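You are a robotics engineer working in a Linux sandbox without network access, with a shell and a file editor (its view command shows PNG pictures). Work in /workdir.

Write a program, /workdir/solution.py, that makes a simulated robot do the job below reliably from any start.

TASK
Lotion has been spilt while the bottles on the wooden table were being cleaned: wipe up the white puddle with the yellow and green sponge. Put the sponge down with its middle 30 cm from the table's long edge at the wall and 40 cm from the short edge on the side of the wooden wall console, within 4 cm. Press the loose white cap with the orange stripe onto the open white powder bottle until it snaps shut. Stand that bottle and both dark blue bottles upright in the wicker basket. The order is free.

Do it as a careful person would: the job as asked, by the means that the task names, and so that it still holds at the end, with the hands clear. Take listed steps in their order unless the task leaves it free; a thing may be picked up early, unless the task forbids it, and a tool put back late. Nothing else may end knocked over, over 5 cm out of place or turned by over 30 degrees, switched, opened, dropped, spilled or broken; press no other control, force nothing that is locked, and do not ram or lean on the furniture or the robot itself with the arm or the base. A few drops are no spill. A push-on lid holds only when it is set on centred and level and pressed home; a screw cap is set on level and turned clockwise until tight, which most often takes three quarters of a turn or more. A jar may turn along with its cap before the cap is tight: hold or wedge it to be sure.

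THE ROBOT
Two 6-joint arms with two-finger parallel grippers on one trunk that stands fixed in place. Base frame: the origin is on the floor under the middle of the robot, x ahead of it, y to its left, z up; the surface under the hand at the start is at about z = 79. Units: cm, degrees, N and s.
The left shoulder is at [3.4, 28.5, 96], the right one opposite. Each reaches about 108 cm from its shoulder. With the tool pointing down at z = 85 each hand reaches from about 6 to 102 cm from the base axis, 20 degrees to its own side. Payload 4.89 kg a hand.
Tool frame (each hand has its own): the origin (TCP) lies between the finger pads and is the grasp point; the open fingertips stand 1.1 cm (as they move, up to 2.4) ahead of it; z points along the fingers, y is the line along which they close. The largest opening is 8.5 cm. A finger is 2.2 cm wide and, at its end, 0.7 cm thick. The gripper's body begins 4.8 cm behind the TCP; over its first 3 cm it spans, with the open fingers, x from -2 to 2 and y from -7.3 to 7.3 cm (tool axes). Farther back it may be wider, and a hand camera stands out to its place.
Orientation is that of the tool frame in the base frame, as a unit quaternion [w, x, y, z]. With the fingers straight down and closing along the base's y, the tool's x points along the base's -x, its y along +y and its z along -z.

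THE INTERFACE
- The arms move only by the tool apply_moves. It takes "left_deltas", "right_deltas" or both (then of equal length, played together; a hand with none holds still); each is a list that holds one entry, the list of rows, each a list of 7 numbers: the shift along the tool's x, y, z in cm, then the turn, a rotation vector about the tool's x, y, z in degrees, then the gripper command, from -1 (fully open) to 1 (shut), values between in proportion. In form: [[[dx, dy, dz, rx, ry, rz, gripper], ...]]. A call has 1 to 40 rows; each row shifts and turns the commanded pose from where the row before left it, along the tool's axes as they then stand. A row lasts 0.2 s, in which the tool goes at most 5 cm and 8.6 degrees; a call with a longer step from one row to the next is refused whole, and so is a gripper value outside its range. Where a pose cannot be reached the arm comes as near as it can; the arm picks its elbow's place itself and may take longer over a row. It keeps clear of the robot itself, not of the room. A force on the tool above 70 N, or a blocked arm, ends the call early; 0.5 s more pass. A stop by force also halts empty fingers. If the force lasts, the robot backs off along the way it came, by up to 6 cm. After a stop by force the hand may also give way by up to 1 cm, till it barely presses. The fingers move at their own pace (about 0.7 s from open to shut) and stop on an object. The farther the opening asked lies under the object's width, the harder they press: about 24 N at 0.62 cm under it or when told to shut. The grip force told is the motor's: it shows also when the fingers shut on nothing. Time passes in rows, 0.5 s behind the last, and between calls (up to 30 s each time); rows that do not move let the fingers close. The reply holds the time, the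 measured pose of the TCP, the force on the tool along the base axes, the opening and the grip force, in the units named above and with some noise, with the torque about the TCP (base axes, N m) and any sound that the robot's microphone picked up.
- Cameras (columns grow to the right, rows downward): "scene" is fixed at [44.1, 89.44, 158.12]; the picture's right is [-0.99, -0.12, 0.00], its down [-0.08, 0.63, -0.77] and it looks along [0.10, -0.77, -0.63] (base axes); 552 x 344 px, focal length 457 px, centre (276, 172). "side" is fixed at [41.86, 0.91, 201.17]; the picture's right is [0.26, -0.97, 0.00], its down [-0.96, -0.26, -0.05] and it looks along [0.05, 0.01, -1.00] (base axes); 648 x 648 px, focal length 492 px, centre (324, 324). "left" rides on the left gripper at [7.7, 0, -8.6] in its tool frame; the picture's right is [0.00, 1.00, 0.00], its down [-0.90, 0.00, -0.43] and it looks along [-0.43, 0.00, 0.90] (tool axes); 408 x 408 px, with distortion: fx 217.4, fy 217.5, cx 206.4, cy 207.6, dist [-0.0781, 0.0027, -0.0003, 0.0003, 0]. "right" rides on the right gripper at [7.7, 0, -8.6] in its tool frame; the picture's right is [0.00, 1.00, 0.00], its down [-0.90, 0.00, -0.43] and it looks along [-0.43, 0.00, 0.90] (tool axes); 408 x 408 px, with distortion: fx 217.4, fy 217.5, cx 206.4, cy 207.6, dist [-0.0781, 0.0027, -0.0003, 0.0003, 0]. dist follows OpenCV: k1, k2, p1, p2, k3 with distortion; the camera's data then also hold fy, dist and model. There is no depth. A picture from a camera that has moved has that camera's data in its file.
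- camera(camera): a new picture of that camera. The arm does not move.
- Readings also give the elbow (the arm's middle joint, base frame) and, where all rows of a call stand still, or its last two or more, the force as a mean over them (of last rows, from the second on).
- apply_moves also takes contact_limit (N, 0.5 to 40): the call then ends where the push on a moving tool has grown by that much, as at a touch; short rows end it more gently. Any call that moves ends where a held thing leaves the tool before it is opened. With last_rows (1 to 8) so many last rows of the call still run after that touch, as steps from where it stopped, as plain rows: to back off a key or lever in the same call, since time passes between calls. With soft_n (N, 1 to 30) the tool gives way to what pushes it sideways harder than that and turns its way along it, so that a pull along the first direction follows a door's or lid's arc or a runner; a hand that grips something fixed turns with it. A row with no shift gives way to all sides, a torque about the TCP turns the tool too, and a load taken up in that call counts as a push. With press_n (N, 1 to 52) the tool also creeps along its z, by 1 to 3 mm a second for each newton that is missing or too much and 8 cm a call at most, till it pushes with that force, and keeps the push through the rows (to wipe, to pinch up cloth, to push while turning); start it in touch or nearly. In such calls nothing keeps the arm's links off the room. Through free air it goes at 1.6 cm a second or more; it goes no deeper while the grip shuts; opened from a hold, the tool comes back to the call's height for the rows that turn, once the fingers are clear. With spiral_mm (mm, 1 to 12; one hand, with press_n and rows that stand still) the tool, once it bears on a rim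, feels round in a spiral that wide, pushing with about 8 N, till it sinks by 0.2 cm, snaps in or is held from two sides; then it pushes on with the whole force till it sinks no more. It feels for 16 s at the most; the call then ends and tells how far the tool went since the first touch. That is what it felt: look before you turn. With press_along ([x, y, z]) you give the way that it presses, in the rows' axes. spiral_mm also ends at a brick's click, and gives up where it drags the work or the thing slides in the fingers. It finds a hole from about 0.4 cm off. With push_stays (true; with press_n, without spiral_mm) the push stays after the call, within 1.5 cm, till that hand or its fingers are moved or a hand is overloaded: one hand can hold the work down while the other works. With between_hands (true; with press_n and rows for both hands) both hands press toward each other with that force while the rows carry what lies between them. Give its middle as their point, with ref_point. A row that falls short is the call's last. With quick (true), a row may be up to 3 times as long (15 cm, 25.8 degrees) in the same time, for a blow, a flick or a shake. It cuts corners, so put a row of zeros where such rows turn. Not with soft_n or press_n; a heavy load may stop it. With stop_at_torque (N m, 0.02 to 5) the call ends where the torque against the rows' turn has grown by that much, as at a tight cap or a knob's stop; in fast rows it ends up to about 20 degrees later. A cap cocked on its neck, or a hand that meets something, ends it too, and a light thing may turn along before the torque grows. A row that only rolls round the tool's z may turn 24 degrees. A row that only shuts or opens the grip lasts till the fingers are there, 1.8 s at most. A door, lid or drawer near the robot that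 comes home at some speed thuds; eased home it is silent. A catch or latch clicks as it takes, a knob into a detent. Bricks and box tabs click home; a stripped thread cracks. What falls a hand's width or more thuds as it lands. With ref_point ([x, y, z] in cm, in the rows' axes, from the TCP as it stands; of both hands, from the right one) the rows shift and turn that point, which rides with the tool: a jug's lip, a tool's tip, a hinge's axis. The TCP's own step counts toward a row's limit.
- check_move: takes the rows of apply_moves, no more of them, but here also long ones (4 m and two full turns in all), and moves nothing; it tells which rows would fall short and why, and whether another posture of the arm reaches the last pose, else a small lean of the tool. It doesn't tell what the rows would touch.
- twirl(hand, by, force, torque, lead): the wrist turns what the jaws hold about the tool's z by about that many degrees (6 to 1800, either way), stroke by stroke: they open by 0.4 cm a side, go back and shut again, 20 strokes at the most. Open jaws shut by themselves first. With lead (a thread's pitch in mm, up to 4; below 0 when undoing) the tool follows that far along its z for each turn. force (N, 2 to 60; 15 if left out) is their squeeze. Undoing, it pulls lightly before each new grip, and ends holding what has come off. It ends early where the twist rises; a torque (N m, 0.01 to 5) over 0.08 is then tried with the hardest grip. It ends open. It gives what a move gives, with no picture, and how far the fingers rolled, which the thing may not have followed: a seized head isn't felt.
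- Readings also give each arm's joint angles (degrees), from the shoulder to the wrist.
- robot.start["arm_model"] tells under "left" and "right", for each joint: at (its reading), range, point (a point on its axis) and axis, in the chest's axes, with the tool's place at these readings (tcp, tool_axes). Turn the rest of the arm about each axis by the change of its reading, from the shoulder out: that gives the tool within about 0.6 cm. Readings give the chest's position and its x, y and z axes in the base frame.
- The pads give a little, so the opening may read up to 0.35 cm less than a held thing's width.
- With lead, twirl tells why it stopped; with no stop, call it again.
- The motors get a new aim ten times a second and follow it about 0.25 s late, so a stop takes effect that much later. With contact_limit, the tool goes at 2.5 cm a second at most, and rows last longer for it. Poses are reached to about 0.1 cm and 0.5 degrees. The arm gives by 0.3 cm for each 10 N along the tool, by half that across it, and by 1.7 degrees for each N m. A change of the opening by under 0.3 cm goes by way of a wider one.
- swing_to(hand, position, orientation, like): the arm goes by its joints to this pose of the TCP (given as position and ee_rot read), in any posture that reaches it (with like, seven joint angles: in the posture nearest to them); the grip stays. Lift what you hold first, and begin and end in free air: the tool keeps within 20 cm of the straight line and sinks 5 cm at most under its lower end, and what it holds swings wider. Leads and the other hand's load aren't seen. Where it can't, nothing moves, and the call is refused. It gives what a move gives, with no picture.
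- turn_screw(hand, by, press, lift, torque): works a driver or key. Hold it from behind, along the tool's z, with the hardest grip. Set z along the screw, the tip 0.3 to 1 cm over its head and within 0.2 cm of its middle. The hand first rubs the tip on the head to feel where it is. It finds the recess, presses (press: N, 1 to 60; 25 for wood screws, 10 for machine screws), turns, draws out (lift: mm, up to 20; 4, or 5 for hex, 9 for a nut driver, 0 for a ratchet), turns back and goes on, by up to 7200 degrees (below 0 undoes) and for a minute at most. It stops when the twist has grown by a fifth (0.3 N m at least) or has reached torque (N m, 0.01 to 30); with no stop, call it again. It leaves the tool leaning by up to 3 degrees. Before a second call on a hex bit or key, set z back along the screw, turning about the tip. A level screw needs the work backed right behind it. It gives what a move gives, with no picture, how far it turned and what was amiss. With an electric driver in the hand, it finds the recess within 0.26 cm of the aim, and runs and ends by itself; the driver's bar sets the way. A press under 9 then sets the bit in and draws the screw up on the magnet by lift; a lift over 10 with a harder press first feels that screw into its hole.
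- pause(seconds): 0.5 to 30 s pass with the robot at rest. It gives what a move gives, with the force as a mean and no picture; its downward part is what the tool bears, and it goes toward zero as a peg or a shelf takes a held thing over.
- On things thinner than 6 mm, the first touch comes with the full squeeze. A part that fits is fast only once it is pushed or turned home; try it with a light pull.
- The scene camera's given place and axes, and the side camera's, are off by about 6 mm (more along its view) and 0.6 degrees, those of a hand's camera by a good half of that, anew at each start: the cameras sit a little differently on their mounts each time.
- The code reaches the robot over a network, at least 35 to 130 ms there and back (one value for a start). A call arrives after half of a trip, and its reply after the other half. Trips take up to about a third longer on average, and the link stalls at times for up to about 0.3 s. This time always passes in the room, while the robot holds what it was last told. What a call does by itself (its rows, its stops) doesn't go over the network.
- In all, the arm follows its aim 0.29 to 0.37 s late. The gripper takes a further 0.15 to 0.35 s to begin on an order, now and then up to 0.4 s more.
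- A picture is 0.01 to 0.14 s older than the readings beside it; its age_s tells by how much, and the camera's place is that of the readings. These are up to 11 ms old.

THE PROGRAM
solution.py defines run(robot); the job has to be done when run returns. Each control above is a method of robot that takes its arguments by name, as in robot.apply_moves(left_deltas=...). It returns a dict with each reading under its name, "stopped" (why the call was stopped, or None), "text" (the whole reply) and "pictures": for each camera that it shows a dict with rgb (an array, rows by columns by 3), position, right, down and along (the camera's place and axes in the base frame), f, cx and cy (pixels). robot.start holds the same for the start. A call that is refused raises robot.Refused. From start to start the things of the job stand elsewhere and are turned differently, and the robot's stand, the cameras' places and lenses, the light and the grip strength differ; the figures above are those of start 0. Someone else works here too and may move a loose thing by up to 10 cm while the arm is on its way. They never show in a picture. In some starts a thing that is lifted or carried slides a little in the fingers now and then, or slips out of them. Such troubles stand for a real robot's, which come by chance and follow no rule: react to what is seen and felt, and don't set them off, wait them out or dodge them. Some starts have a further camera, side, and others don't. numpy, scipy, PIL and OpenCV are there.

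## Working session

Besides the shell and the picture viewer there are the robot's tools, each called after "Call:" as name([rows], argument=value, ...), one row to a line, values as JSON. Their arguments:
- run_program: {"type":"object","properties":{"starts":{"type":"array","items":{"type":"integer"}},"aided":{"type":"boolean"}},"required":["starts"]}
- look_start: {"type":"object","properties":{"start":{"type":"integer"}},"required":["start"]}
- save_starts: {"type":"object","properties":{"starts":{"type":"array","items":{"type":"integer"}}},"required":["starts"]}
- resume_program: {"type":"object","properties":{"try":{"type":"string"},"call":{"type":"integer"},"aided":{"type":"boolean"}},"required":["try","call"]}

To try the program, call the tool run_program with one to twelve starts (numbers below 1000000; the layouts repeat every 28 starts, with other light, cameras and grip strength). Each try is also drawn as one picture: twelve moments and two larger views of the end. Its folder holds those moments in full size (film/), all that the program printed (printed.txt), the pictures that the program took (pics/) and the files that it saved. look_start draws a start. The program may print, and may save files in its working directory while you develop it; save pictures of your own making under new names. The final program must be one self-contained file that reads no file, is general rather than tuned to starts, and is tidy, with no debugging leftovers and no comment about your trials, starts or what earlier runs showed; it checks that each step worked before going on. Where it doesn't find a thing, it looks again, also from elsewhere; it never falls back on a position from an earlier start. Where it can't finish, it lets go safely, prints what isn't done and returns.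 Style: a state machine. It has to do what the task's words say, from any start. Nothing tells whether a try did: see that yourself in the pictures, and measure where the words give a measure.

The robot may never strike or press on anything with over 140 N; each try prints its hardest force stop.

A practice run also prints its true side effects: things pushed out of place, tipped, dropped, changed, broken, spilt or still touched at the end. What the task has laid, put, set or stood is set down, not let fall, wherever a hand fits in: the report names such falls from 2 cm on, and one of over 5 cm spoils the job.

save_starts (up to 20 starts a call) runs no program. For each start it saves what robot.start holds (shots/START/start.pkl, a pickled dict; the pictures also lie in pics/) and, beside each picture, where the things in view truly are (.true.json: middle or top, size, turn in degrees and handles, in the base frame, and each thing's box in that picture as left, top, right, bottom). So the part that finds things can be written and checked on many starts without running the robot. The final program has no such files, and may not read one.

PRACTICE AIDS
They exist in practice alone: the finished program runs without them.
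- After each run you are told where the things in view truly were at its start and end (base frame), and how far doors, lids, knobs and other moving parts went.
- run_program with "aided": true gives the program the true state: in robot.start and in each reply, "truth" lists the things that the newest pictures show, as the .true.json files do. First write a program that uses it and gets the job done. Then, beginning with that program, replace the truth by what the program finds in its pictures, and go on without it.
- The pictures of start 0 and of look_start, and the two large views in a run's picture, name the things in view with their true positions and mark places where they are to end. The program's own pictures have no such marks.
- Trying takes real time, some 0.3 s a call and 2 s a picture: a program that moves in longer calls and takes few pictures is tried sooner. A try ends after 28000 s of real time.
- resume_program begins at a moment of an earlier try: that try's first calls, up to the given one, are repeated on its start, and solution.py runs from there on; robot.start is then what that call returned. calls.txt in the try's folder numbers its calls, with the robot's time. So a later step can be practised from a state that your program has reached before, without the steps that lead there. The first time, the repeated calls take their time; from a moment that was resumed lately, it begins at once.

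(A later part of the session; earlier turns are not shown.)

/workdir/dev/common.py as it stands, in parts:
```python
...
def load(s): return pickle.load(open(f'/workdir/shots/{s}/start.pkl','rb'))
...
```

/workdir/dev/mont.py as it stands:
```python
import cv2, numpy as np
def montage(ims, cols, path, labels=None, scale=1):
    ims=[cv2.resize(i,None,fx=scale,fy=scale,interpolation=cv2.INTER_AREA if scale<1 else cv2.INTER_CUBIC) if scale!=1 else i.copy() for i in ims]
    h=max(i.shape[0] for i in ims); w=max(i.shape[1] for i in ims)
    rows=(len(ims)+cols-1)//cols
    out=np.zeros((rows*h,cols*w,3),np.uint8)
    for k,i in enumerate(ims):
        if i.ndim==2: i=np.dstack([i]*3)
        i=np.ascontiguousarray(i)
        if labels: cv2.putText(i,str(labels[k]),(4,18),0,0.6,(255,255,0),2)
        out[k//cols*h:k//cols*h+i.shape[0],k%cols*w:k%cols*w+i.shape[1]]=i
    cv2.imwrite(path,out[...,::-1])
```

Call:
run_program(starts=[504,505,506,507,508,509,510,511,512,513,514,515])

```text
start 504: the program ran to its end; ended at 346 s after 179 calls; force stops 0; side effects: none; picture: runs/027_start504/film.png
truly, at the start (base frame, cm): sponge middle [32.3, -21.9, 80.6]; wooden table top [65.0, 10.0, 79.0], turned -90.0 degrees; powder bottle middle [94.0, 15.3, 86.3], turned 23.0 degrees; wicker basket middle [47.6, 21.7, 84.5], turned 133.0 degrees; lotion bottle middle [96.3, 3.8, 88.4], turned 50.0 degrees; lotion bottle middle [85.4, -13.5, 88.4], turned -64.0 degrees; flip lid middle [79.2, 25.2, 96.9], turned to -0.0 degrees (shut 0.0, open 150.0); lotion bottle middle [79.2, 25.2, 87.7], turned -90.0 degrees; bottle cap middle [85.4, -13.5, 97.5], turned -64.0 degrees; wet wipe middle [50.1, -44.5, 82.6], its own corners [[44.1, -41.8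, 81.6], [56.2, -43.3, 81.6], [56.6, -39.7, 82.7], [45.4, -40.7, 83.1]], 47% lying open; bottle cap middle [72.0, 7.0, 81.0], turned -90.0 degrees
truly, at the end (base frame, cm): sponge middle [74.2, -24.9, 80.6]; wooden table top [65.0, 10.0, 79.0], turned -90.0 degrees; powder bottle middle [47.5, 21.8, 87.1], turned 31.0 degrees; wicker basket middle [47.6, 21.7, 84.5], turned 133.0 degrees; lotion bottle middle [54.1, 14.6, 89.2], turned 43.0 degrees; lotion bottle middle [41.0, 28.4, 89.2], turned 44.0 degrees; wipes lid middle [48.9, -52.1, 84.5], turned to 163.2 degrees (shut 0.0, open 172.0)
truly, parts that move: flip lid turns from 0 (shut) to 150 (open) degrees: -0 at the start, -0 to -0 on the way, -0 at the end; wipes lid turns from 0 (shut) to 172 (open) degrees: 163.2 at the start, 163.2 to 163.2 on the way, 163.2 at the end
The job is done.

start 505: the program ran to its end; ended at 361 s after 200 calls; force stops 0; side effects: none; picture: runs/027_start505/film.png
truly, at the start (base frame, cm): sponge middle [39.8, -26.3, 80.6]; wooden table top [70.0, 10.0, 79.0], turned -90.0 degrees; powder bottle middle [94.6, 33.6, 86.3], turned 20.0 degrees; wicker basket middle [46.2, 12.0, 84.5], turned -8.0 degrees; lotion bottle middle [99.0, -3.5, 88.4], turned 123.0 degrees; lotion bottle middle [92.3, -29.0, 88.4], turned -123.0 degrees; bottle cap middle [92.3, -29.0, 97.5], turned -123.0 degrees; wet wipe middle [55.1, -44.5, 82.6], its own corners [[49.1, -41.8, 81.6], [61.2, -43.3, 81.6], [61.6, -39.7, 82.7], [50.4, -40.7, 83.1]], 47% lying open; wet wipes pack middle [54.7, -45.8, 81.2], turned -7.0 degrees; wet wipe middle [54.6, -46.8, 81.5], its own corners [[48.5, -45.0, 81.6], [60.8, -46.5, 81.6], [61.4, -41.6, 81.4], [49.1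, -40.0, 81.4]], 67% lying open; flip lid middle [93.5, 21.9, 96.9], turned to -0.0 degrees (shut 0.0, open 150.0); wipes lid middle [53.9, -52.1, 84.5], turned to 163.2 degrees (shut 0.0, open 172.0); bottle cap middle [77.0, 7.0, 81.0], turned -90.0 degrees
truly, at the end (base frame, cm): sponge middle [79.3, -24.8, 80.6]; wooden table top [70.0, 10.0, 79.0], turned -90.0 degrees; powder bottle middle [46.4, 12.1, 87.1], turned -78.0 degrees; wicker basket middle [46.2, 12.0, 84.5], turned -8.0 degrees; lotion bottle middle [37.0, 13.5, 89.2], turned 82.0 degrees; lotion bottle middle [55.6, 10.7, 89.2], turned -98.0 degrees; wipes lid middle [53.9, -52.1, 84.5], turned to 163.2 degrees (shut 0.0, open 172.0)
truly, parts that move: flip lid turns from 0 (shut) to 150 (open) degrees: -0 at the start, -0 to -0 on the way, -0 at the end; wipes lid turns from 0 (shut) to 172 (open) degrees: 163.2 at the start, 163.2 to 163.2 on the way, 163.2 at the end
The job is done.

start 506: the program ran to its end; ended at 354 s after 199 calls; force stops 0; side effects: none; picture: runs/027_start506/film.png
truly, at the start (base frame, cm): sponge middle [30.6, -13.7, 80.6]; wooden table top [60.0, 10.0, 79.0], turned -90.0 degrees; powder bottle middle [74.7, -3.3, 86.3], turned 113.0 degrees; wicker basket middle [40.0, 12.3, 84.5], turned -25.0 degrees; lotion bottle middle [81.2, 9.1, 88.4], turned -66.0 degrees; lotion bottle middle [87.7, -26.7, 88.4], turned 131.0 degrees; bottle cap middle [81.2, 9.1, 97.5], turned -66.0 degrees; bottle cap middle [67.0, 7.0, 81.0], turned -90.0 degrees; flip lid middle [88.5, 25.2, 96.9], turned to -0.0 degrees (shut 0.0, open 150.0); wet wipe middle [45.1, -44.5, 82.6], its own corners [[39.1, -41.8, 81.6], [51.2, -43.3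, 81.6], [51.6, -39.7, 82.7], [40.4, -40.7, 83.1]], 47% lying open
truly, at the end (base frame, cm): sponge middle [69.5, -24.4, 80.6]; wooden table top [60.0, 10.0, 79.0], turned -90.0 degrees; powder bottle middle [40.1, 12.4, 87.1], turned -130.0 degrees; wicker basket middle [40.0, 12.3, 84.5], turned -25.0 degrees; lotion bottle middle [31.4, 16.3, 89.2], turned 67.0 degrees; lotion bottle middle [48.6, 8.2, 89.2], turned -111.0 degrees; wipes lid middle [43.9, -52.1, 84.5], turned to 163.2 degrees (shut 0.0, open 172.0)
truly, parts that move: flip lid turns from 0 (shut) to 150 (open) degrees: -0 at the start, -0 to -0 on the way, -0 at the end; wipes lid turns from 0 (shut) to 172 (open) degrees: 163.2 at the start, 163.2 to 163.2 on the way, 163.2 at the end
The job is done.

start 507: the program ran to its end; ended at 379 s after 209 calls; force stops 0; side effects: none; picture: runs/027_start507/film.png
truly, at the start (base frame, cm): sponge middle [36.7, 7.1, 80.6]; wooden table top [60.0, 15.0, 79.0], turned -90.0 degrees; powder bottle middle [92.8, 21.3, 86.3], turned 26.0 degrees; wicker basket middle [34.9, 33.8, 84.5], turned 101.0 degrees; lotion bottle middle [96.1, 34.4, 88.4], turned -76.0 degrees; lotion bottle middle [95.0, -14.7, 88.4], turned -161.0 degrees; flip lid middle [83.5, 38.8, 96.9], turned to -0.0 degrees (shut 0.0, open 150.0); bottle cap middle [67.0, 12.0, 81.0], turned -90.0 degrees
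truly, at the end (base frame, cm): sponge middle [69.3, -19.8, 80.6]; wooden table top [60.0, 15.0, 79.0], turned -90.0 degrees; powder bottle middle [34.9, 33.9, 87.1], turned -122.0 degrees; wicker basket middle [34.9, 33.8, 84.5], turned 101.0 degrees; lotion bottle middle [33.3, 42.9, 89.2], turned 12.0 degrees; lotion bottle middle [36.3, 24.2, 89.2], turned -154.0 degrees; bottle cap middle [33.3, 42.9, 98.3], turned 12.0 degrees; wipes lid middle [43.9, -47.1, 84.5], turned to 163.2 degrees (shut 0.0, open 172.0)
truly, parts that move: flip lid turns from 0 (shut) to 150 (open) degrees: -0 at the start, -0 to -0 on the way, -0 at the end; wipes lid turns from 0 (shut) to 172 (open) degrees: 163.2 at the start, 163.2 to 163.2 on the way, 163.2 at the end; spray bottle trigger turns from 0 (shut) to 20 (open) degrees: -0 at the start, -0 to -0 on the way, -0 at the end
The job is done.

start 508: the program ran to its end; ended at 365 s after 204 calls; force stops 0; side effects: none; picture: runs/027_start508/film.png
truly, at the start (base frame, cm): sponge middle [41.5, -25.8, 80.6]; wooden table top [65.0, 10.0, 79.0], turned -90.0 degrees; powder bottle middle [99.9, -11.1, 86.3], turned 179.0 degrees; wicker basket middle [46.6, 10.5, 84.5], turned -168.0 degrees; lotion bottle middle [102.1, 6.4, 88.4], turned -90.0 degrees; lotion bottle middle [87.3, -22.2, 88.4], turned 47.0 degrees; wet wipe middle [50.1, -44.5, 82.6], its own corners [[44.1, -41.8, 81.6], [56.2, -43.2, 81.6], [56.6, -39.7, 82.7], [45.4, -40.7, 83.1]], 47% lying open; flip lid middle [88.5, 18.3, 96.9], turned to -0.0 degrees (shut 0.0, open 150.0); wipes lid middle [48.9, -52.1, 84.5], turned to 163.2 degrees (shut 0.0, open 172.0); wet wipe middle [49.6, -46.8, 81.5], its own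 corners [[43.5, -45.0, 81.6], [55.9, -46.5, 81.6], [56.4, -41.6, 81.4], [44.1, -40.0, 81.4]], 67% lying open; wet wipes pack middle [49.7, -45.8, 81.2], turned -7.0 degrees; bottle cap middle [72.0, 7.0, 81.0], turned -90.0 degrees
truly, at the end (base frame, cm): sponge middle [74.3, -24.5, 80.6]; wooden table top [65.0, 10.0, 79.0], turned -90.0 degrees; powder bottle middle [46.9, 10.4, 87.1], turned -93.0 degrees; wicker basket middle [46.6, 10.5, 84.5], turned -167.0 degrees; lotion bottle middle [37.3, 8.6, 89.2], turned -77.0 degrees; lotion bottle middle [55.9, 12.2, 89.2], turned 103.0 degrees; wipes lid middle [48.9, -52.1, 84.5], turned to 163.2 degrees (shut 0.0, open 172.0)
truly, parts that move: flip lid turns from 0 (shut) to 150 (open) degrees: -0 at the start, -0 to -0 on the way, -0 at the end; wipes lid turns from 0 (shut) to 172 (open) degrees: 163.2 at the start, 163.2 to 163.2 on the way, 163.2 at the end
The job is done.

start 509: the program ran to its end; ended at 351 s after 201 calls; force stops 0; side effects: none; picture: runs/027_start509/film.png
truly, at the start (base frame, cm): sponge middle [40.3, -17.6, 80.6]; wooden table top [65.0, 15.0, 79.0], turned -90.0 degrees; powder bottle middle [96.4, 6.5, 86.3], turned 100.0 degrees; wicker basket middle [45.8, 17.3, 84.5], turned -117.0 degrees; lotion bottle middle [75.2, 1.2, 88.4], turned 6.0 degrees; lotion bottle middle [94.5, -33.6, 88.4], turned 159.0 degrees; wet wipe middle [50.1, -39.5, 82.6], its own corners [[44.1, -36.8, 81.6], [56.2, -38.2, 81.6], [56.6, -34.7, 82.7], [45.4, -35.7, 83.1]], 47% lying open; wipes lid middle [48.9, -47.1, 84.5], turned to 163.2 degrees (shut 0.0, open 172.0); wet wipe middle [49.6, -41.8, 81.5], its own corners [[43.5, -40.0, 81.6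], [55.9, -41.5, 81.6], [56.4, -36.6, 81.4], [44.1, -35.0, 81.4]], 67% lying open; wet wipes pack middle [49.7, -40.8, 81.2], turned -7.0 degrees; bottle cap middle [75.2, 1.2, 97.5], turned 6.0 degrees
truly, at the end (base frame, cm): sponge middle [74.2, -19.8, 80.6]; wooden table top [65.0, 15.0, 79.0], turned -90.0 degrees; powder bottle middle [45.9, 17.3, 87.1], turned 136.0 degrees; wicker basket middle [45.8, 17.3, 84.5], turned -117.0 degrees; lotion bottle middle [49.8, 26.0, 89.2], turned -26.0 degrees; lotion bottle middle [41.2, 8.9, 89.2], turned 155.0 degrees
truly, parts that move: wipes lid turns from 0 (shut) to 172 (open) degrees: 163.2 at the start, 163.2 to 163.2 on the way, 163.2 at the end; flip lid turns from 0 (shut) to 150 (open) degrees: -0 at the start, -0 to -0 on the way, -0 at the end
The job is done.

start 510: the program ran to its end; ended at 352 s after 200 calls; force stops 0; side effects: none; picture: runs/027_start510/film.png
truly, at the start (base frame, cm): sponge middle [39.4, -13.9, 80.6]; wooden table top [65.0, 10.0, 79.0], turned -90.0 degrees; powder bottle middle [93.0, -7.2, 86.3], turned -9.0 degrees; wicker basket middle [47.4, 31.2, 84.5], turned 12.0 degrees; lotion bottle middle [79.6, -8.7, 88.4], turned -126.0 degrees; lotion bottle middle [87.3, 1.4, 88.4], turned 123.0 degrees; bottle cap middle [79.6, -8.7, 97.5], turned -126.0 degrees; wet wipe middle [50.1, -44.5, 82.6], its own corners [[44.1, -41.8, 81.6], [56.2, -43.3, 81.6], [56.6, -39.7, 82.7], [45.4, -40.7, 83.1]], 47% lying open; wet wipe middle [49.8, -44.8, 81.5], its own corners [[43.5, -45.0, 81.6], [55.8, -46.7, 81.7], [55.2, -51.5, 81.5], [42.9, -50.1, 81.5]], 66% lying open; wipes lid middle [48.9, -52.1, 84.5], turned to 163.2 degrees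 (shut 0.0, open 172.0); wet wipe middle [49.6, -46.8, 81.5], its own corners [[43.5, -45.0, 81.6], [55.8, -46.5, 81.6], [56.4, -41.6, 81.4], [44.1, -40.0, 81.4]], 67% lying open; wet wipes pack middle [49.7, -45.8, 81.2], turned -7.0 degrees; bottle cap middle [72.0, 7.0, 81.0], turned -90.0 degrees; bottle cap middle [87.3, 1.4, 97.5], turned 123.0 degrees
truly, at the end (base frame, cm): sponge middle [74.6, -24.8, 80.6]; wooden table top [65.0, 10.0, 79.0], turned -90.0 degrees; powder bottle middle [47.3, 31.4, 87.1], turned -63.0 degrees; wicker basket middle [47.4, 31.2, 84.5], turned 12.0 degrees; lotion bottle middle [38.0, 29.4, 89.2], turned -81.0 degrees; lotion bottle middle [56.7, 33.1, 89.2], turned 102.0 degrees; wipes lid middle [48.9, -52.1, 84.5], turned to 163.2 degrees (shut 0.0, open 172.0)
truly, parts that move: wipes lid turns from 0 (shut) to 172 (open) degrees: 163.2 at the start, 163.2 to 163.2 on the way, 163.2 at the end; flip lid turns from 0 (shut) to 150 (open) degrees: -0 at the start, -0 to -0 on the way, -0 at the end; spray bottle trigger turns from 0 (shut) to 20 (open) degrees: -0 at the start, -0 to -0 on the way, -0 at the end
The job is done.

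start 511: the program ran to its end; ended at 347 s after 197 calls; force stops 0; side effects: none; picture: runs/027_start511/film.png
truly, at the start (base frame, cm): sponge middle [43.3, -18.0, 80.6]; wooden table top [60.0, 10.0, 79.0], turned -90.0 degrees; powder bottle middle [80.4, 13.9, 86.3], turned 56.0 degrees; wicker basket middle [39.9, 17.0, 84.5], turned 135.0 degrees; lotion bottle middle [91.3, 6.6, 88.4], turned 164.0 degrees; lotion bottle middle [96.6, -29.4, 88.4], turned -60.0 degrees; wet wipe middle [45.1, -44.5, 82.6], its own corners [[39.1, -41.8, 81.6], [51.2, -43.3, 81.6], [51.6, -39.7, 82.7], [40.4, -40.7, 83.1]], 47% lying open; wet wipes pack middle [44.7, -45.8, 81.2], turned -7.0 degrees; wipes lid middle [43.9, -52.1, 84.5], turned to 163.2 degrees (shut 0.0, open 172.0)
truly, at the end (base frame, cm): sponge middle [69.4, -24.7, 80.6]; wooden table top [60.0, 10.0, 79.0], turned -90.0 degrees; powder bottle middle [39.7, 16.8, 87.1], turned 31.0 degrees; wicker basket middle [39.9, 17.0, 84.5], turned 135.0 degrees; lotion bottle middle [33.4, 23.4, 89.2], turned -134.0 degrees; lotion bottle middle [46.6, 10.2, 89.2], turned 45.0 degrees; wipes lid middle [43.9, -52.1, 84.5], turned to 163.2 degrees (shut 0.0, open 172.0)
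truly, parts that move: wipes lid turns from 0 (shut) to 172 (open) degrees: 163.2 at the start, 163.2 to 163.2 on the way, 163.2 at the end; flip lid turns from 0 (shut) to 150 (open) degrees: -0 at the start, -0 to -0 on the way, -0 at the end
The job is done.

start 512: the program ran to its end; ended at 682 s after 442 calls; force stops 0; side effects: none; picture: runs/027_start512/film.png
truly, at the start (base frame, cm): sponge middle [39.9, -15.8, 80.6]; wooden table top [60.0, 15.0, 79.0], turned -90.0 degrees; powder bottle middle [78.5, 26.8, 86.3], turned -101.0 degrees; wicker basket middle [41.1, 32.0, 84.5], turned -156.0 degrees; lotion bottle middle [78.1, -3.1, 88.4], turned -7.0 degrees; lotion bottle middle [89.1, -23.5, 88.4], turned -32.0 degrees; flip lid middle [91.0, 30.2, 96.9], turned to -0.0 degrees (shut 0.0, open 150.0); nail brush middle [70.0, 47.0, 80.7], turned -20.0 degrees; bottle cap middle [78.1, -3.1, 97.5], turned -7.0 degrees; lotion bottle middle [91.0, 30.2, 87.7], turned -90.0 degrees; bottle cap middle [67.0, 12.0, 81.0], turned -90.0 degrees
truly, at the end (base frame, cm): sponge middle [70.0, -19.9, 80.6]; wooden table top [60.0, 15.0, 79.0], turned -90.0 degrees; powder bottle middle [41.1, 32.1, 87.1], turned 159.0 degrees; wicker basket middle [41.1, 32.0, 84.5], turned -156.0 degrees; lotion bottle middle [49.9, 35.8, 89.2], turned -66.0 degrees; lotion bottle middle [32.3, 27.8, 89.2], turned 111.0 degrees; bottle cap middle [49.9, 35.8, 98.3], turned -66.0 degrees; wipes lid middle [43.9, -47.1, 84.5], turned to 163.2 degrees (shut 0.0, open 172.0)
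truly, parts that move: flip lid turns from 0 (shut) to 150 (open) degrees: -0 at the start, -0 to -0 on the way, -0 at the end; wipes lid turns from 0 (shut) to 172 (open) degrees: 163.2 at the start, 163.2 to 163.2 on the way, 163.2 at the end; spray bottle trigger turns from 0 (shut) to 20 (open) degrees: -0 at the start, -0 to -0 on the way, -0 at the end
Trouble: the cap left the fingers
Not done: capping the powder bottle.

start 513: the program ran to its end; ended at 670 s after 331 calls; force stops 0; side effects: none; picture: runs/027_start513/film.png
truly, at the start (base frame, cm): sponge middle [30.3, -13.1, 80.6]; wooden table top [65.0, 15.0, 79.0], turned -90.0 degrees; powder bottle middle [100.5, -11.2, 86.3], turned -31.0 degrees; wicker basket middle [34.5, 16.1, 84.5], turned 85.0 degrees; lotion bottle middle [85.8, -11.6, 88.4], turned 58.0 degrees; lotion bottle middle [77.5, -31.8, 88.4], turned -57.0 degrees; bottle cap middle [77.5, -31.8, 97.5], turned -57.0 degrees; bottle cap middle [85.8, -11.6, 97.5], turned 58.0 degrees; wet wipe middle [50.1, -39.5, 82.6], its own corners [[44.1, -36.8, 81.6], [56.2, -38.3, 81.6], [56.6, -34.7, 82.7], [45.4, -35.7, 83.1]], 47% lying open; wet wipe middle [49.8, -39.8, 81.5], its own corners [[43.5, -40.0, 81.6], [55.8, -41.7, 81.7], [55.2, -46.5, 81.5], [42.9, -45.1, 81.5]], 66% lying open; wet wipe middle [49.6, -41.8, 81.5], its own corners [[43.5, -40.0, 81.6], [55.8, -41.5, 81.6], [56.4, -36.6, 81.4], [44.1, -35.0, 81.4]], 67% lying open; wipes lid middle [48.9, -47.1, 84.5], turned to 163.2 degrees (shut 0.0, open 172.0); wet wipes pack middle [49.7, -40.8, 81.2], turned -7.0 degrees
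truly, at the end (base frame, cm): sponge middle [74.3, -20.0, 80.6]; wooden table top [65.0, 15.0, 79.0], turned -90.0 degrees; powder bottle middle [34.3, 15.8, 87.1], turned 175.0 degrees; wicker basket middle [34.5, 16.1, 84.5], turned 85.0 degrees; lotion bottle middle [33.5, 6.6, 89.2], turned 174.0 degrees; lotion bottle middle [35.1, 25.6, 89.2], turned 176.0 degrees; wipes lid middle [48.9, -47.1, 84.5], turned to 163.2 degrees (shut 0.0, open 172.0)
truly, parts that move: wipes lid turns from 0 (shut) to 172 (open) degrees: 163.2 at the start, 163.2 to 163.2 on the way, 163.2 at the end; flip lid turns from 0 (shut) to 150 (open) degrees: -0 at the start, -0 to -0 on the way, -0 at the end
Trouble: the blue bottle is not where it was
solution.py:1141: RuntimeWarning: invalid value encountered in multiply
  leaving = np.logical_and.accumulate(room < 0) * min(ends[0] - 0.4, 0)
Trouble: the fingers met something on their way to the blue bottle
The job is done.

start 514: the program ran to its end; ended at 374 s after 209 calls; force stops 0; side effects: none; picture: runs/027_start514/film.png
truly, at the start (base frame, cm): sponge middle [32.6, -23.7, 80.6]; wooden table top [65.0, 10.0, 79.0], turned -90.0 degrees; powder bottle middle [63.2, 11.1, 86.3], turned -141.0 degrees; wicker basket middle [37.6, 11.9, 84.5], turned -85.0 degrees; lotion bottle middle [92.0, 9.9, 88.4], turned 73.0 degrees; lotion bottle middle [75.3, -14.8, 88.4], turned 73.0 degrees; bottle cap middle [75.3, -14.8, 97.5], turned 73.0 degrees; flip lid middle [79.8, 25.2, 96.9], turned to -0.0 degrees (shut 0.0, open 150.0); wet wipe middle [50.1, -44.5, 82.6], its own corners [[44.1, -41.8, 81.6], [56.2, -43.3, 81.6], [56.6, -39.7, 82.7], [45.4, -40.7, 83.1]], 47% lying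 open; lotion bottle middle [79.8, 25.2, 87.7], turned -90.0 degrees; wipes lid middle [48.9, -52.1, 84.5], turned to 163.2 degrees (shut 0.0, open 172.0); wet wipe middle [49.6, -46.8, 81.5], its own corners [[43.5, -45.0, 81.6], [55.8, -46.5, 81.6], [56.4, -41.6, 81.4], [44.1, -40.0, 81.4]], 67% lying open
truly, at the end (base frame, cm): sponge middle [74.4, -24.3, 80.6]; wooden table top [65.0, 10.0, 79.0], turned -90.0 degrees; powder bottle middle [37.6, 11.9, 87.1], turned -175.0 degrees; wicker basket middle [37.6, 11.9, 84.5], turned -85.0 degrees; lotion bottle middle [38.5, 2.8, 89.2], turned 6.0 degrees; lotion bottle middle [36.8, 21.3, 89.2], turned 5.0 degrees; wipes lid middle [48.9, -52.1, 84.5], turned to 163.2 degrees (shut 0.0, open 172.0)
truly, parts that move: flip lid turns from 0 (shut) to 150 (open) degrees: -0 at the start, -0 to -0 on the way, -0 at the end; wipes lid turns from 0 (shut) to 172 (open) degrees: 163.2 at the start, 163.2 to 163.2 on the way, 163.2 at the end
The job is done.

start 515: the program ran to its end; ended at 350 s after 202 calls; force stops 0; side effects: none; picture: runs/027_start515/film.png
truly, at the start (base frame, cm): sponge middle [29.9, -18.5, 80.6]; wooden table top [65.0, 10.0, 79.0], turned -90.0 degrees; powder bottle middle [88.6, 0.2, 86.3], turned 167.0 degrees; wicker basket middle [45.3, 15.3, 84.5], turned 106.0 degrees; lotion bottle middle [84.0, 22.2, 88.4], turned -47.0 degrees; lotion bottle middle [89.9, -10.6, 88.4], turned 46.0 degrees; bottle cap middle [84.0, 22.2, 97.5], turned -47.0 degrees; wet wipe middle [50.1, -44.5, 82.6], its own corners [[44.1, -41.8, 81.6], [56.2, -43.3, 81.6], [56.6, -39.7, 82.7], [45.4, -40.7, 83.1]], 47% lying open; bottle cap middle [72.0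, 7.0, 81.0], turned -90.0 degrees
truly, at the end (base frame, cm): sponge middle [74.3, -24.7, 80.6]; wooden table top [65.0, 10.0, 79.0], turned -90.0 degrees; powder bottle middle [45.4, 15.4, 87.1], turned -162.0 degrees; wicker basket middle [45.3, 15.3, 84.5], turned 106.0 degrees; lotion bottle middle [42.6, 23.9, 89.2], turned 20.0 degrees; lotion bottle middle [47.6, 6.6, 89.2], turned 13.0 degrees; wipes lid middle [48.9, -52.1, 84.5], turned to 163.2 degrees (shut 0.0, open 172.0)
truly, parts that move: flip lid turns from 0 (shut) to 150 (open) degrees: -0 at the start, -0 to -0 on the way, -0 at the end; wipes lid turns from 0 (shut) to 172 (open) degrees: 163.2 at the start, 163.2 to 163.2 on the way, 163.2 at the end
The job is done.
```

```bash
cd /workdir/runs; ls 027_start512/pics | wc -l; ls 027_start512/pics | grep png | tr '\n' ' ' | cut -c1-1500; echo; cat 027_start512/pics/$(ls 027_start512/pics | grep json | sed -n 20p) | cut -c1-600; echo; awk '{printf "%s:%s%s ", $1,$2,substr($4,1,1)}' 027_start512/calls.txt | cut -c1-1800
```

```text
446
000_left.png 000_right.png 000_scene.png 000_side.png 005_left.png 008_left.png 010_left.png 013_left.png 017_right.png 019_right.png 022_right.png 024_right.png 030_right.png 033_left.png 034_right.png 035_scene.png 036_side.png 041_scene.png 042_side.png 043_left.png 046_left.png 050_scene.png 051_side.png 052_left.png 055_scene.png 056_side.png 057_left.png 064_scene.png 065_side.png 066_left.png 068_scene.png 069_side.png 070_left.png 073_left.png 086_left.png 088_left.png 091_left.png 093_left.png 097_right.png 099_right.png 101_right.png 104_right.png 107_right.png 110_left.png 111_right.png 112_scene.png 113_side.png 117_scene.png 118_side.png 119_left.png 122_left.png 125_scene.png 126_side.png 127_left.png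 129_scene.png 130_side.png 131_left.png 138_scene.png 139_side.png 140_left.png 145_scene.png 146_side.png 147_right.png 150_right.png 153_scene.png 154_side.png 155_right.png 161_scene.png 162_side.png 163_right.png 166_right.png 169_scene.png 170_side.png 171_right.png 175_scene.png 176_side.png 177_right.png 183_scene.png 184_side.png 185_right.png 188_scene.png 189_side.png 190_right.png 194_right.png 206_right.png 208_right.png 210_right.png 212_scene.png 213_side.png 214_right.png 220_scene.png 221_side.png 222_right.png 225_scene.png 226_side.png 227_left.png 230_left.png 233_scene.png 234_side.png 235_left.png 237_scene.png 238_side.png 239_left.png 245_scene.png 246_side.png 247_left.png 249_scene.png 250_side.png 251_left.png 254_left.png 257_scene.png 25

{"position": [77.29, 19.23, 106.86], "right": [-0.9836, 0.1803, 0.002], "down": [0.1637, 0.8885, 0.4288], "along": [0.0755, 0.4221, -0.9034], "f": 217.4, "cx": 206.4, "cy": 207.6, "fy": 217.5, "dist": [-0.0781, 0.0027, -0.0003, 0.0003, 0], "model": "radial", "age_s": 0.107}

1:3.3a 2:6.4a 3:9.5a 4:9.6c 5:12.5a 6:12.6c 7:15.9a 8:15.9c 9:18.8a 10:18.9c 11:22.6a 12:25.7a 13:25.7c 14:28.6a 15:28.7c 16:32.0a 17:32.1c 18:35.0a 19:35.0c 20:38.7a 21:44.2a 22:47.7a 23:47.7c 24:50.8a 25:50.9c 26:51.0c 27:51.0c 28:51.1c 29:58.1a 30:63.2a 31:63.2c 32:63.3c 33:63.4c 34:64.5a 35:67.8a 36:67.8c 37:70.0a 38:71.6a 39:71.7c 40:71.7c 41:71.8c 42:80.6a 43:80.7c 44:80.8c 45:80.8c 46:81.8a 47:88.4a 48:89.8a 49:91.1a 50:93.4a 51:93.4c 52:93.5c 53:93.6c 54:97.3a 55:97.3c 56:97.4c 57:97.5c 58:98.6a 59:101.9a 60:101.9c 61:104.0a 62:105.3a 63:106.5a 64:107.8a 65:110.3a 66:112.2a 67:115.1a 68:119.2a 69:122.1a 70:122.1c 71:125.3a 72:125.3c 73:128.9a 74:128.9c 75:131.9a 76:132.0c 77:135.1a 78:139.0a 79:139.0c 80:142.2a 81:142.2c 82:145.8a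 83:145.8c 84:148.7a 85:148.8c 86:152.7a 87:155.8a 88:155.9c 89:159.0a 90:159.0c 91:159.1c 92:159.3c 93:159.4c 94:169.2a 95:174.5a 96:174.5c 97:174.6c 98:174.7c 99:175.8a 100:179.1a 101:179.1c 102:180.6a 103:182.3a 104:182.3c 105:182.4c 106:182.5c 107:190.0a 108:190.1c 109:190.1c 110:190.2c 111:191.2a 112:197.9a 113:199.2a 114:200.5a 115:202.6a 116:202.6c 117:202.7c 118:202.7c 119:206.9a 120:208.2a 121:213.5a 122:213.5c 123:213.6c 124:213.7c 125:214.8a 126:218.1a 127:218.1c 128:220.2a 129:222.5a 130:222.6c 131:222.6c 132:222.7c 133:224.4a 134:225.8a 135:227.1a 136:229.4a 137:231.4a 138:231.5c 139:231.5c 140:231.6c 141:232.8a 142:236.0a 143:236.1c 144:238.2a 145:239.8a 146:239.9c 147:239.9c 148:240.0c 149:246.6a 150:252.8a 151:252.9c 152:252.9c 153:253.0c 154:254.1a 155:260.7a 156:262.1a 157:263.4a 158:265.6a 159:265.7c 160:265.8c 161:265.8c 162:267.3a 163:271.2a 164:271.3c 165:271.3c 166:271.4c 167:272.5a 168:275.8a 169:276.9a 170:276.9c 171:278.4a 172:280.1a 173:282.6a 174:285.2a 175:292.1a 176:298.9a 177:305.6a 178:307.2a 179:310.2a 1
```

View /workdir/runs/027_start512/film.png

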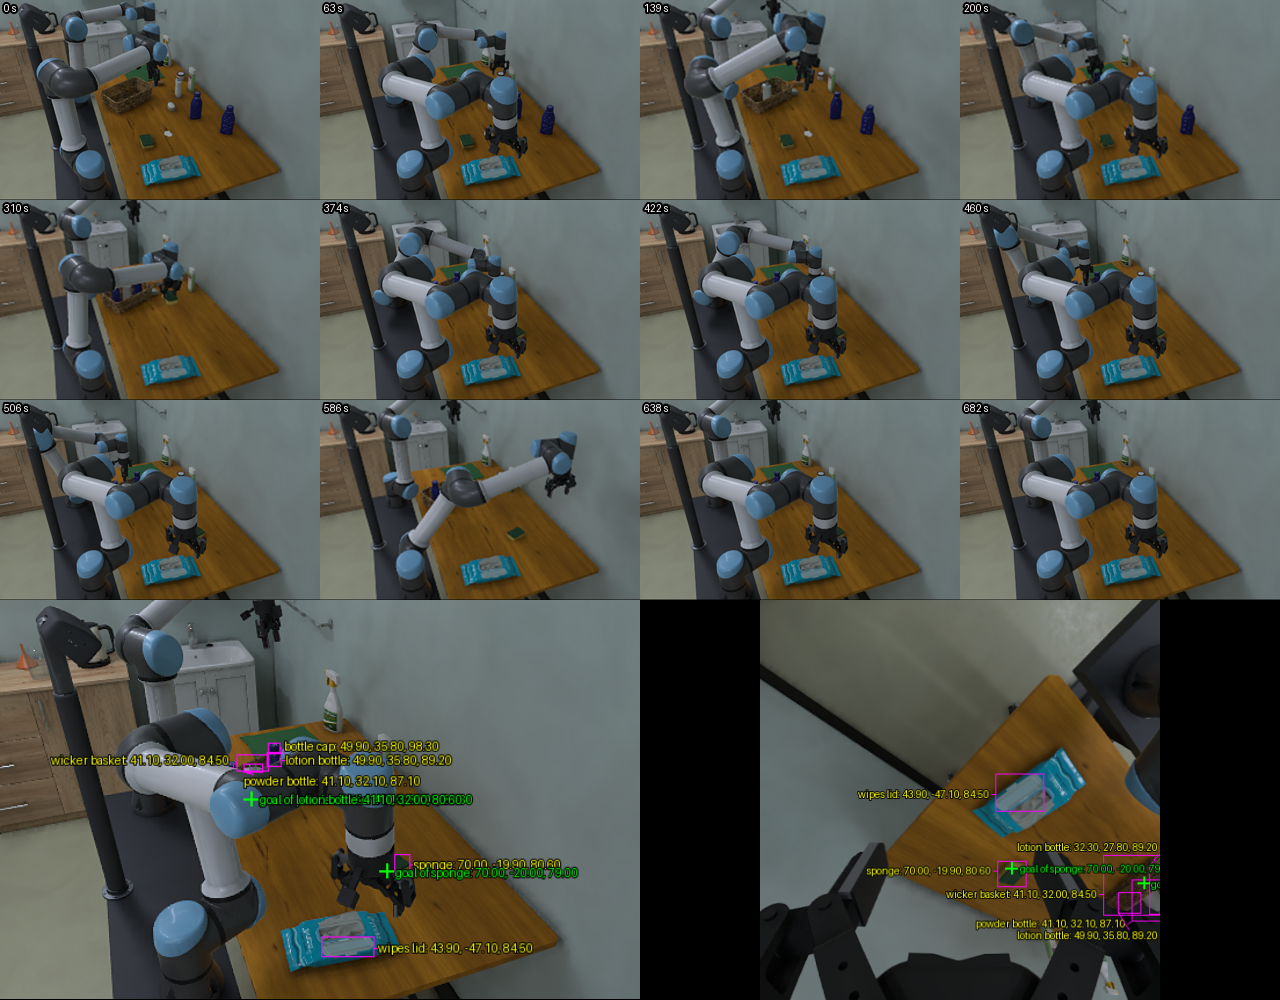

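```bash
cd /workdir/dev; ls ../runs/027_start512/pics | grep png | tr '\n' ' ' | cut -c1400-3400 | sed 's/.png//g; s/[0-9]*_scene //g'; cat > pv.py <<'E'
"python pv.py RUN name[:x0,y0,x1,y1] ..."
import sys,cv2,numpy as np
from mont import montage
ims=[]
for a in sys.argv[2:]:
    n,*c=a.split(':'); im=cv2.imread(f'/workdir/runs/{sys.argv[1]}/pics/{n}.png')[...,::-1]
    if c: x0,y0,x1,y1=map(int,c[0].split(',')); im=im[y0:y1,x0:x1]
    im=(255*(im/255.)**0.75).astype(np.uint8); f=400/max(im.shape); ims.append(cv2.resize(im,None,fx=f,fy=f,interpolation=cv2.INTER_AREA if f<1 else cv2.INTER_CUBIC))
montage(ims,min(4,len(ims)),'/workdir/dev/m1.png',[a.split(':')[0] for a in sys.argv[2:]])
E
python pv.py 027_start512 073_left 088_left 091_left 113_side 227_left 235_left 247_left 251_left
```

```text
e 246_side 247_left 250_side 251_left 254_left 258_side 259_left 262_side 263_left 270_side 271_left 273_side 274_left 277_left 281_side 282_left 285_side 286_left 293_side 294_left 297_side 298_left 301_left 305_side 306_left 309_side 310_left 317_side 318_left 320_side 321_left 324_left 328_side 329_left 332_side 333_left 340_side 341_left 344_side 345_left 348_left 352_side 353_left 356_side 357_left 364_side 365_left 370_left 372_left 374_left 376_left 380_right 382_right 384_right 386_right 389_right 391_left 392_right 394_side 396_left 398_left 400_left 402_left 405_right 407_right 409_right 412_right 415_right 417_left 418_right 420_side 422_left 424_left 426_left 428_left 431_right 433_right 435_right 437_right 441_right 443_left 444_right 446_side 448_left 450_left 452_left 454_left 457_right 459_right 461_right 463_right 467_right 469_left 470_right 472_side 
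```

View /workdir/dev/m1.png

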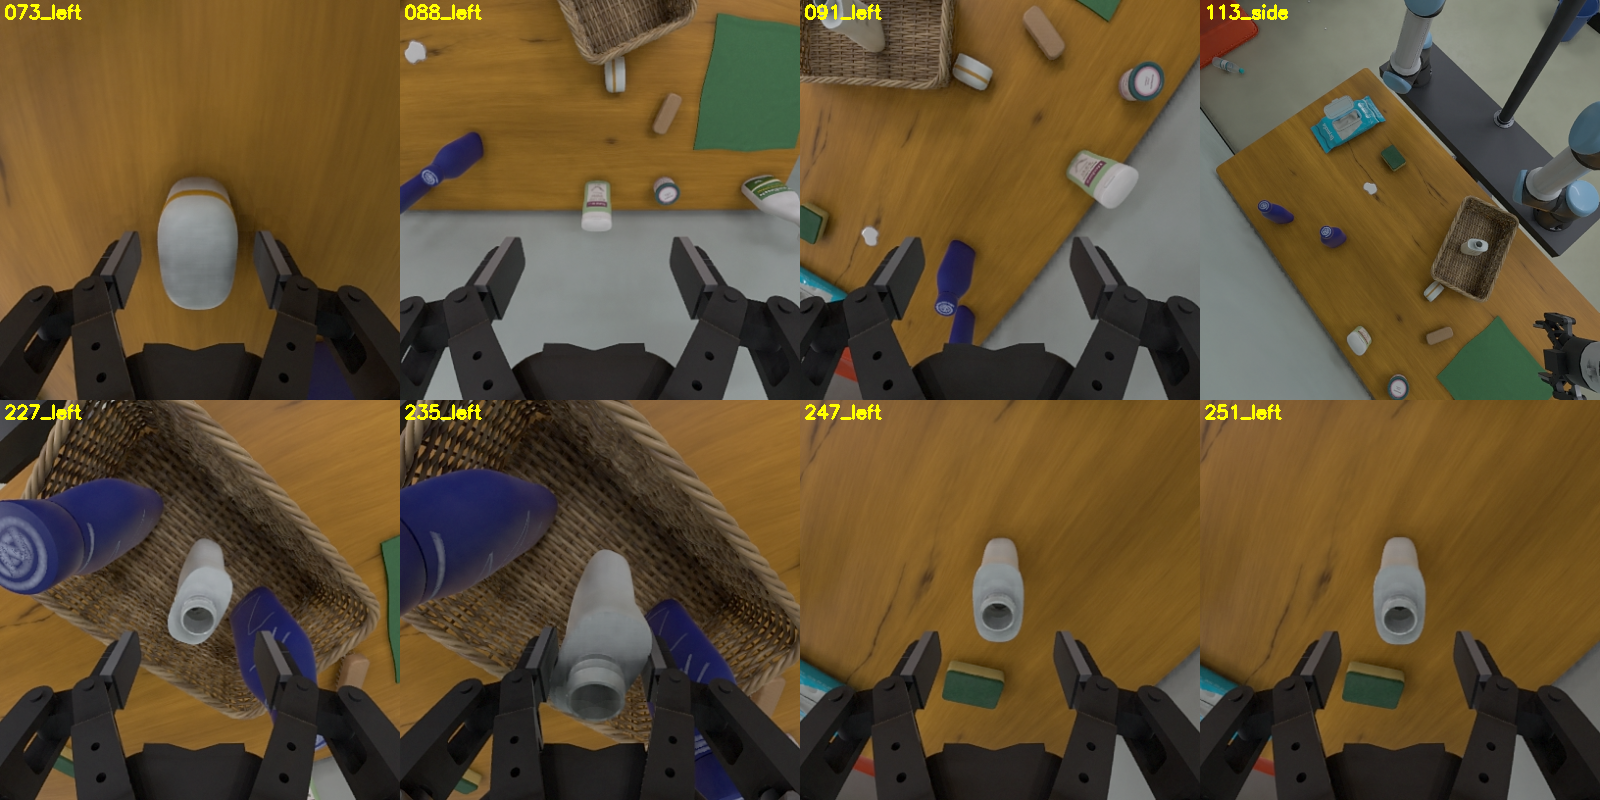

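```bash
cd /workdir/dev; ls ../runs/027_start513/pics | grep png | tr '\n' ' ' | sed 's/.png//g; s/[0-9]*_scene //g' | cut -c200-1900
```

```text
059_side 060_right 065_right 069_side 070_right 076_side 077_right 082_right 086_side 087_right 092_side 093_right 095_side 096_right 104_side 105_right 111_left 113_left 116_left 118_left 123_right 126_right 130_right 133_right 138_left 143_right 146_left 147_right 148_side 152_side 153_right 161_left 163_left 165_left 168_left 171_right 173_right 176_right 178_right 181_left 185_right 187_left 188_right 189_side 191_side 192_left 197_left 200_side 201_left 203_side 204_left 211_side 212_left 216_side 217_left 221_left 224_side 225_left 227_side 228_left 235_side 236_left 238_side 239_left 243_left 250_side 251_left 265_side 266_left 270_left 274_side 275_left 277_side 278_left 285_side 286_left 290_side 291_right 295_right 298_side 299_right 303_side 304_right 310_side 311_right 315_side 316_right 319_right 330_right 332_right 334_right 336_side 337_right 344_side 345_right 350_left 352_left 354_left 356_left 359_right 362_right 364_right 366_right 369_left 372_right 374_left 375_right 376_side 
```

```bash
cd /workdir/dev; python pv.py 027_start513 087_right 093_right 096_right 105_right 148_side 153_right 189_side 192_left; awk '$1>=80 && $1<=150{printf "%s:%s%s ", $1,$2,substr($4,1,1)}' ../runs/027_start513/calls.txt
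```

```text
80:158.2a 81:160.5a 82:160.6c 83:160.8c 84:162.3a 85:171.0a 86:172.6a 87:176.3a 88:176.5c 89:179.8a 90:179.9c 91:183.7a 92:183.8c 93:187.0a 94:187.2c 95:190.9a 96:194.5a 97:196.2a 98:196.3c 99:199.4a 100:201.0a 101:201.1c 102:204.9a 103:206.6a 104:206.7c 105:209.8a 106:211.4a 107:211.5c 108:215.2a 109:216.8a 110:221.2a 111:221.4c 112:225.7a 113:229.0a 114:230.7a 115:230.8c 116:234.1a 117:235.7a 118:235.9c 119:236.1c 120:236.2c 121:247.0a 122:248.6a 123:248.7c 124:248.9c 125:250.4a 126:254.1a 127:256.3a 128:259.4a 129:264.7a 130:269.0a 131:269.2c 132:272.5a 133:272.7c 134:276.4a 135:276.5c 136:279.6a 137:279.7c 138:284.1a 139:288.4a 140:288.5c 141:291.9a 142:292.0c 143:295.7a 144:295.9c 145:299.0a 146:299.1c 147:303.2a 148:307.6a 149:308.0c 150:312.4a 
```

View /workdir/dev/m1.png

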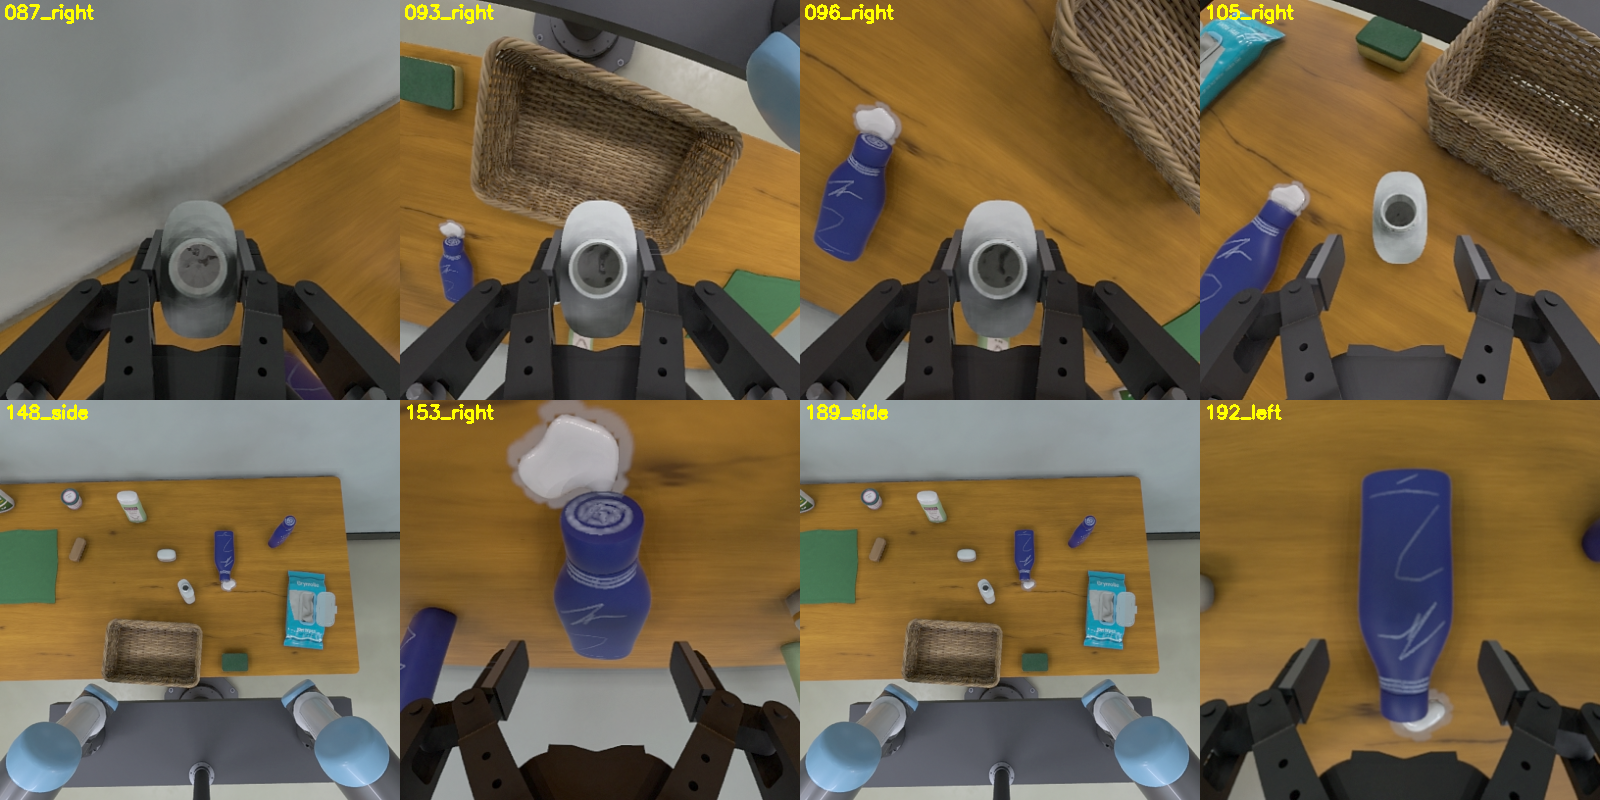

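```bash
cd /workdir/dev; python pv.py 027_start513 059_side:200,50,600,450 060_right 069_side:200,50,600,450 070_right 076_side:200,50,600,450 077_right 086_side:200,50,600,450 085_scene; for n in 060 065 070 077 082 087 093; do python -c "
import json;d=json.load(open('../runs/027_start513/pics/${n}_right.json'));print('$n',d['position'],d['right'],d['along'])"; done; awk '$1>=45 && $1<=80{printf "%s:%s%s ", $1,$2,substr($4,1,1)}' ../runs/027_start513/calls.txt
```

```text
060 [97.01, -9.28, 108.19] [-0.5099, -0.8603, -0.0015] [0.2145, -0.1254, -0.9686]
065 [100.85, -11.31, 102.78] [-0.503, -0.8643, -0.0007] [0.2135, -0.1235, -0.9691]
070 [100.82, -11.31, 105.85] [-0.5032, -0.8642, -0.0006] [0.2135, -0.1237, -0.9691]
077 [96.95, -8.94, 108.22] [-0.5032, -0.8641, -0.0013] [0.215, -0.1237, -0.9687]
082 [100.77, -11.22, 102.85] [-0.5107, -0.8597, -0.0017] [0.2142, -0.1254, -0.9687]
087 [100.59, -11.31, 105.85] [-0.511, -0.8596, -0.002] [0.2138, -0.1248, -0.9688]
093 [26.14, 13.94, 116.45] [-0.2495, 0.9684, -0.0008] [0.4494, 0.1151, -0.8859]
45:89.4a 46:91.9c 47:92.1c 48:93.3a 49:96.8a 50:98.0a 51:98.1c 52:100.5a 53:102.4a 54:102.5c 55:102.7c 56:105.4a 57:107.2a 58:108.7a 59:111.1a 60:113.7c 61:113.8c 62:115.1a 63:118.6a 64:119.8a 65:119.9c 66:122.3a 67:124.2a 68:124.4c 69:124.6c 70:133.2a 71:141.4a 72:141.6c 73:141.7c 74:147.7a 75:147.8c 76:148.0c 77:152.2a 78:155.1a 79:156.8a 80:158.2a [ WARN:0@0.098] global loadsave.cpp:275 findDecoder imread_('/workdir/runs/027_start513/pics/085_scene.png'): can't open/read file: check file path/integrity
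Traceback (most recent call last):
  File "/workdir/dev/pv.py", line 6, in <module>
    n,*c=a.split(':'); im=cv2.imread(f'/workdir/runs/{sys.argv[1]}/pics/{n}.png')[...,::-1]
                          ~~~~~~~~~~~~~~~~~~~~~~~~~~~~~~~~~~~~~~~~~~~~~~~~~~~~~~~^^^^^^^^^^
TypeError: 'NoneType' object is not subscriptable
```

View /workdir/dev/m1.png

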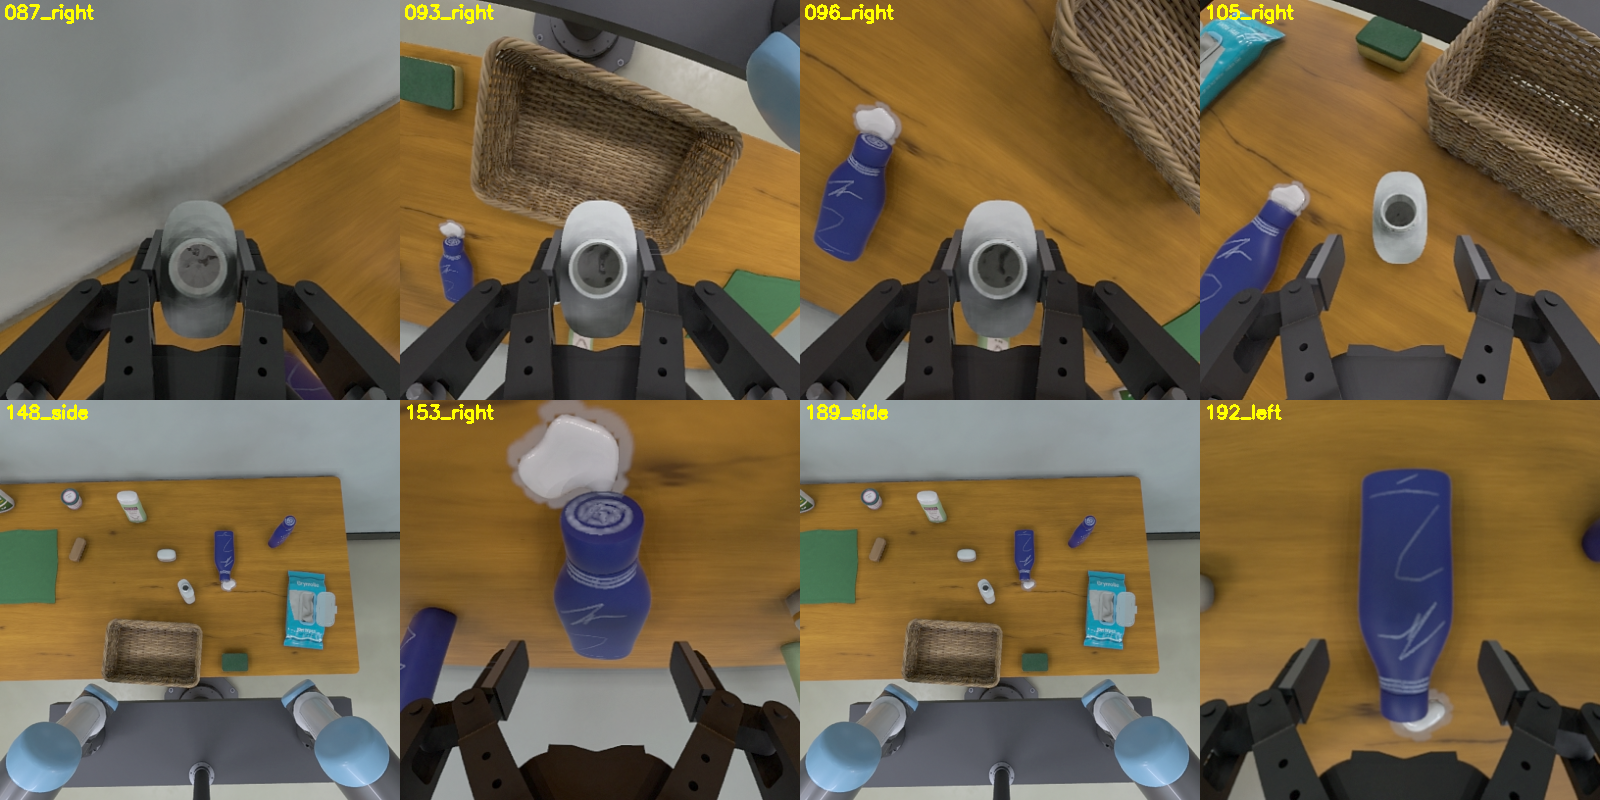

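```bash
cd /workdir/dev; python pv.py 027_start513 065_right 070_right 077_right 086_side:200,50,600,450
```

```text
(no output)
```

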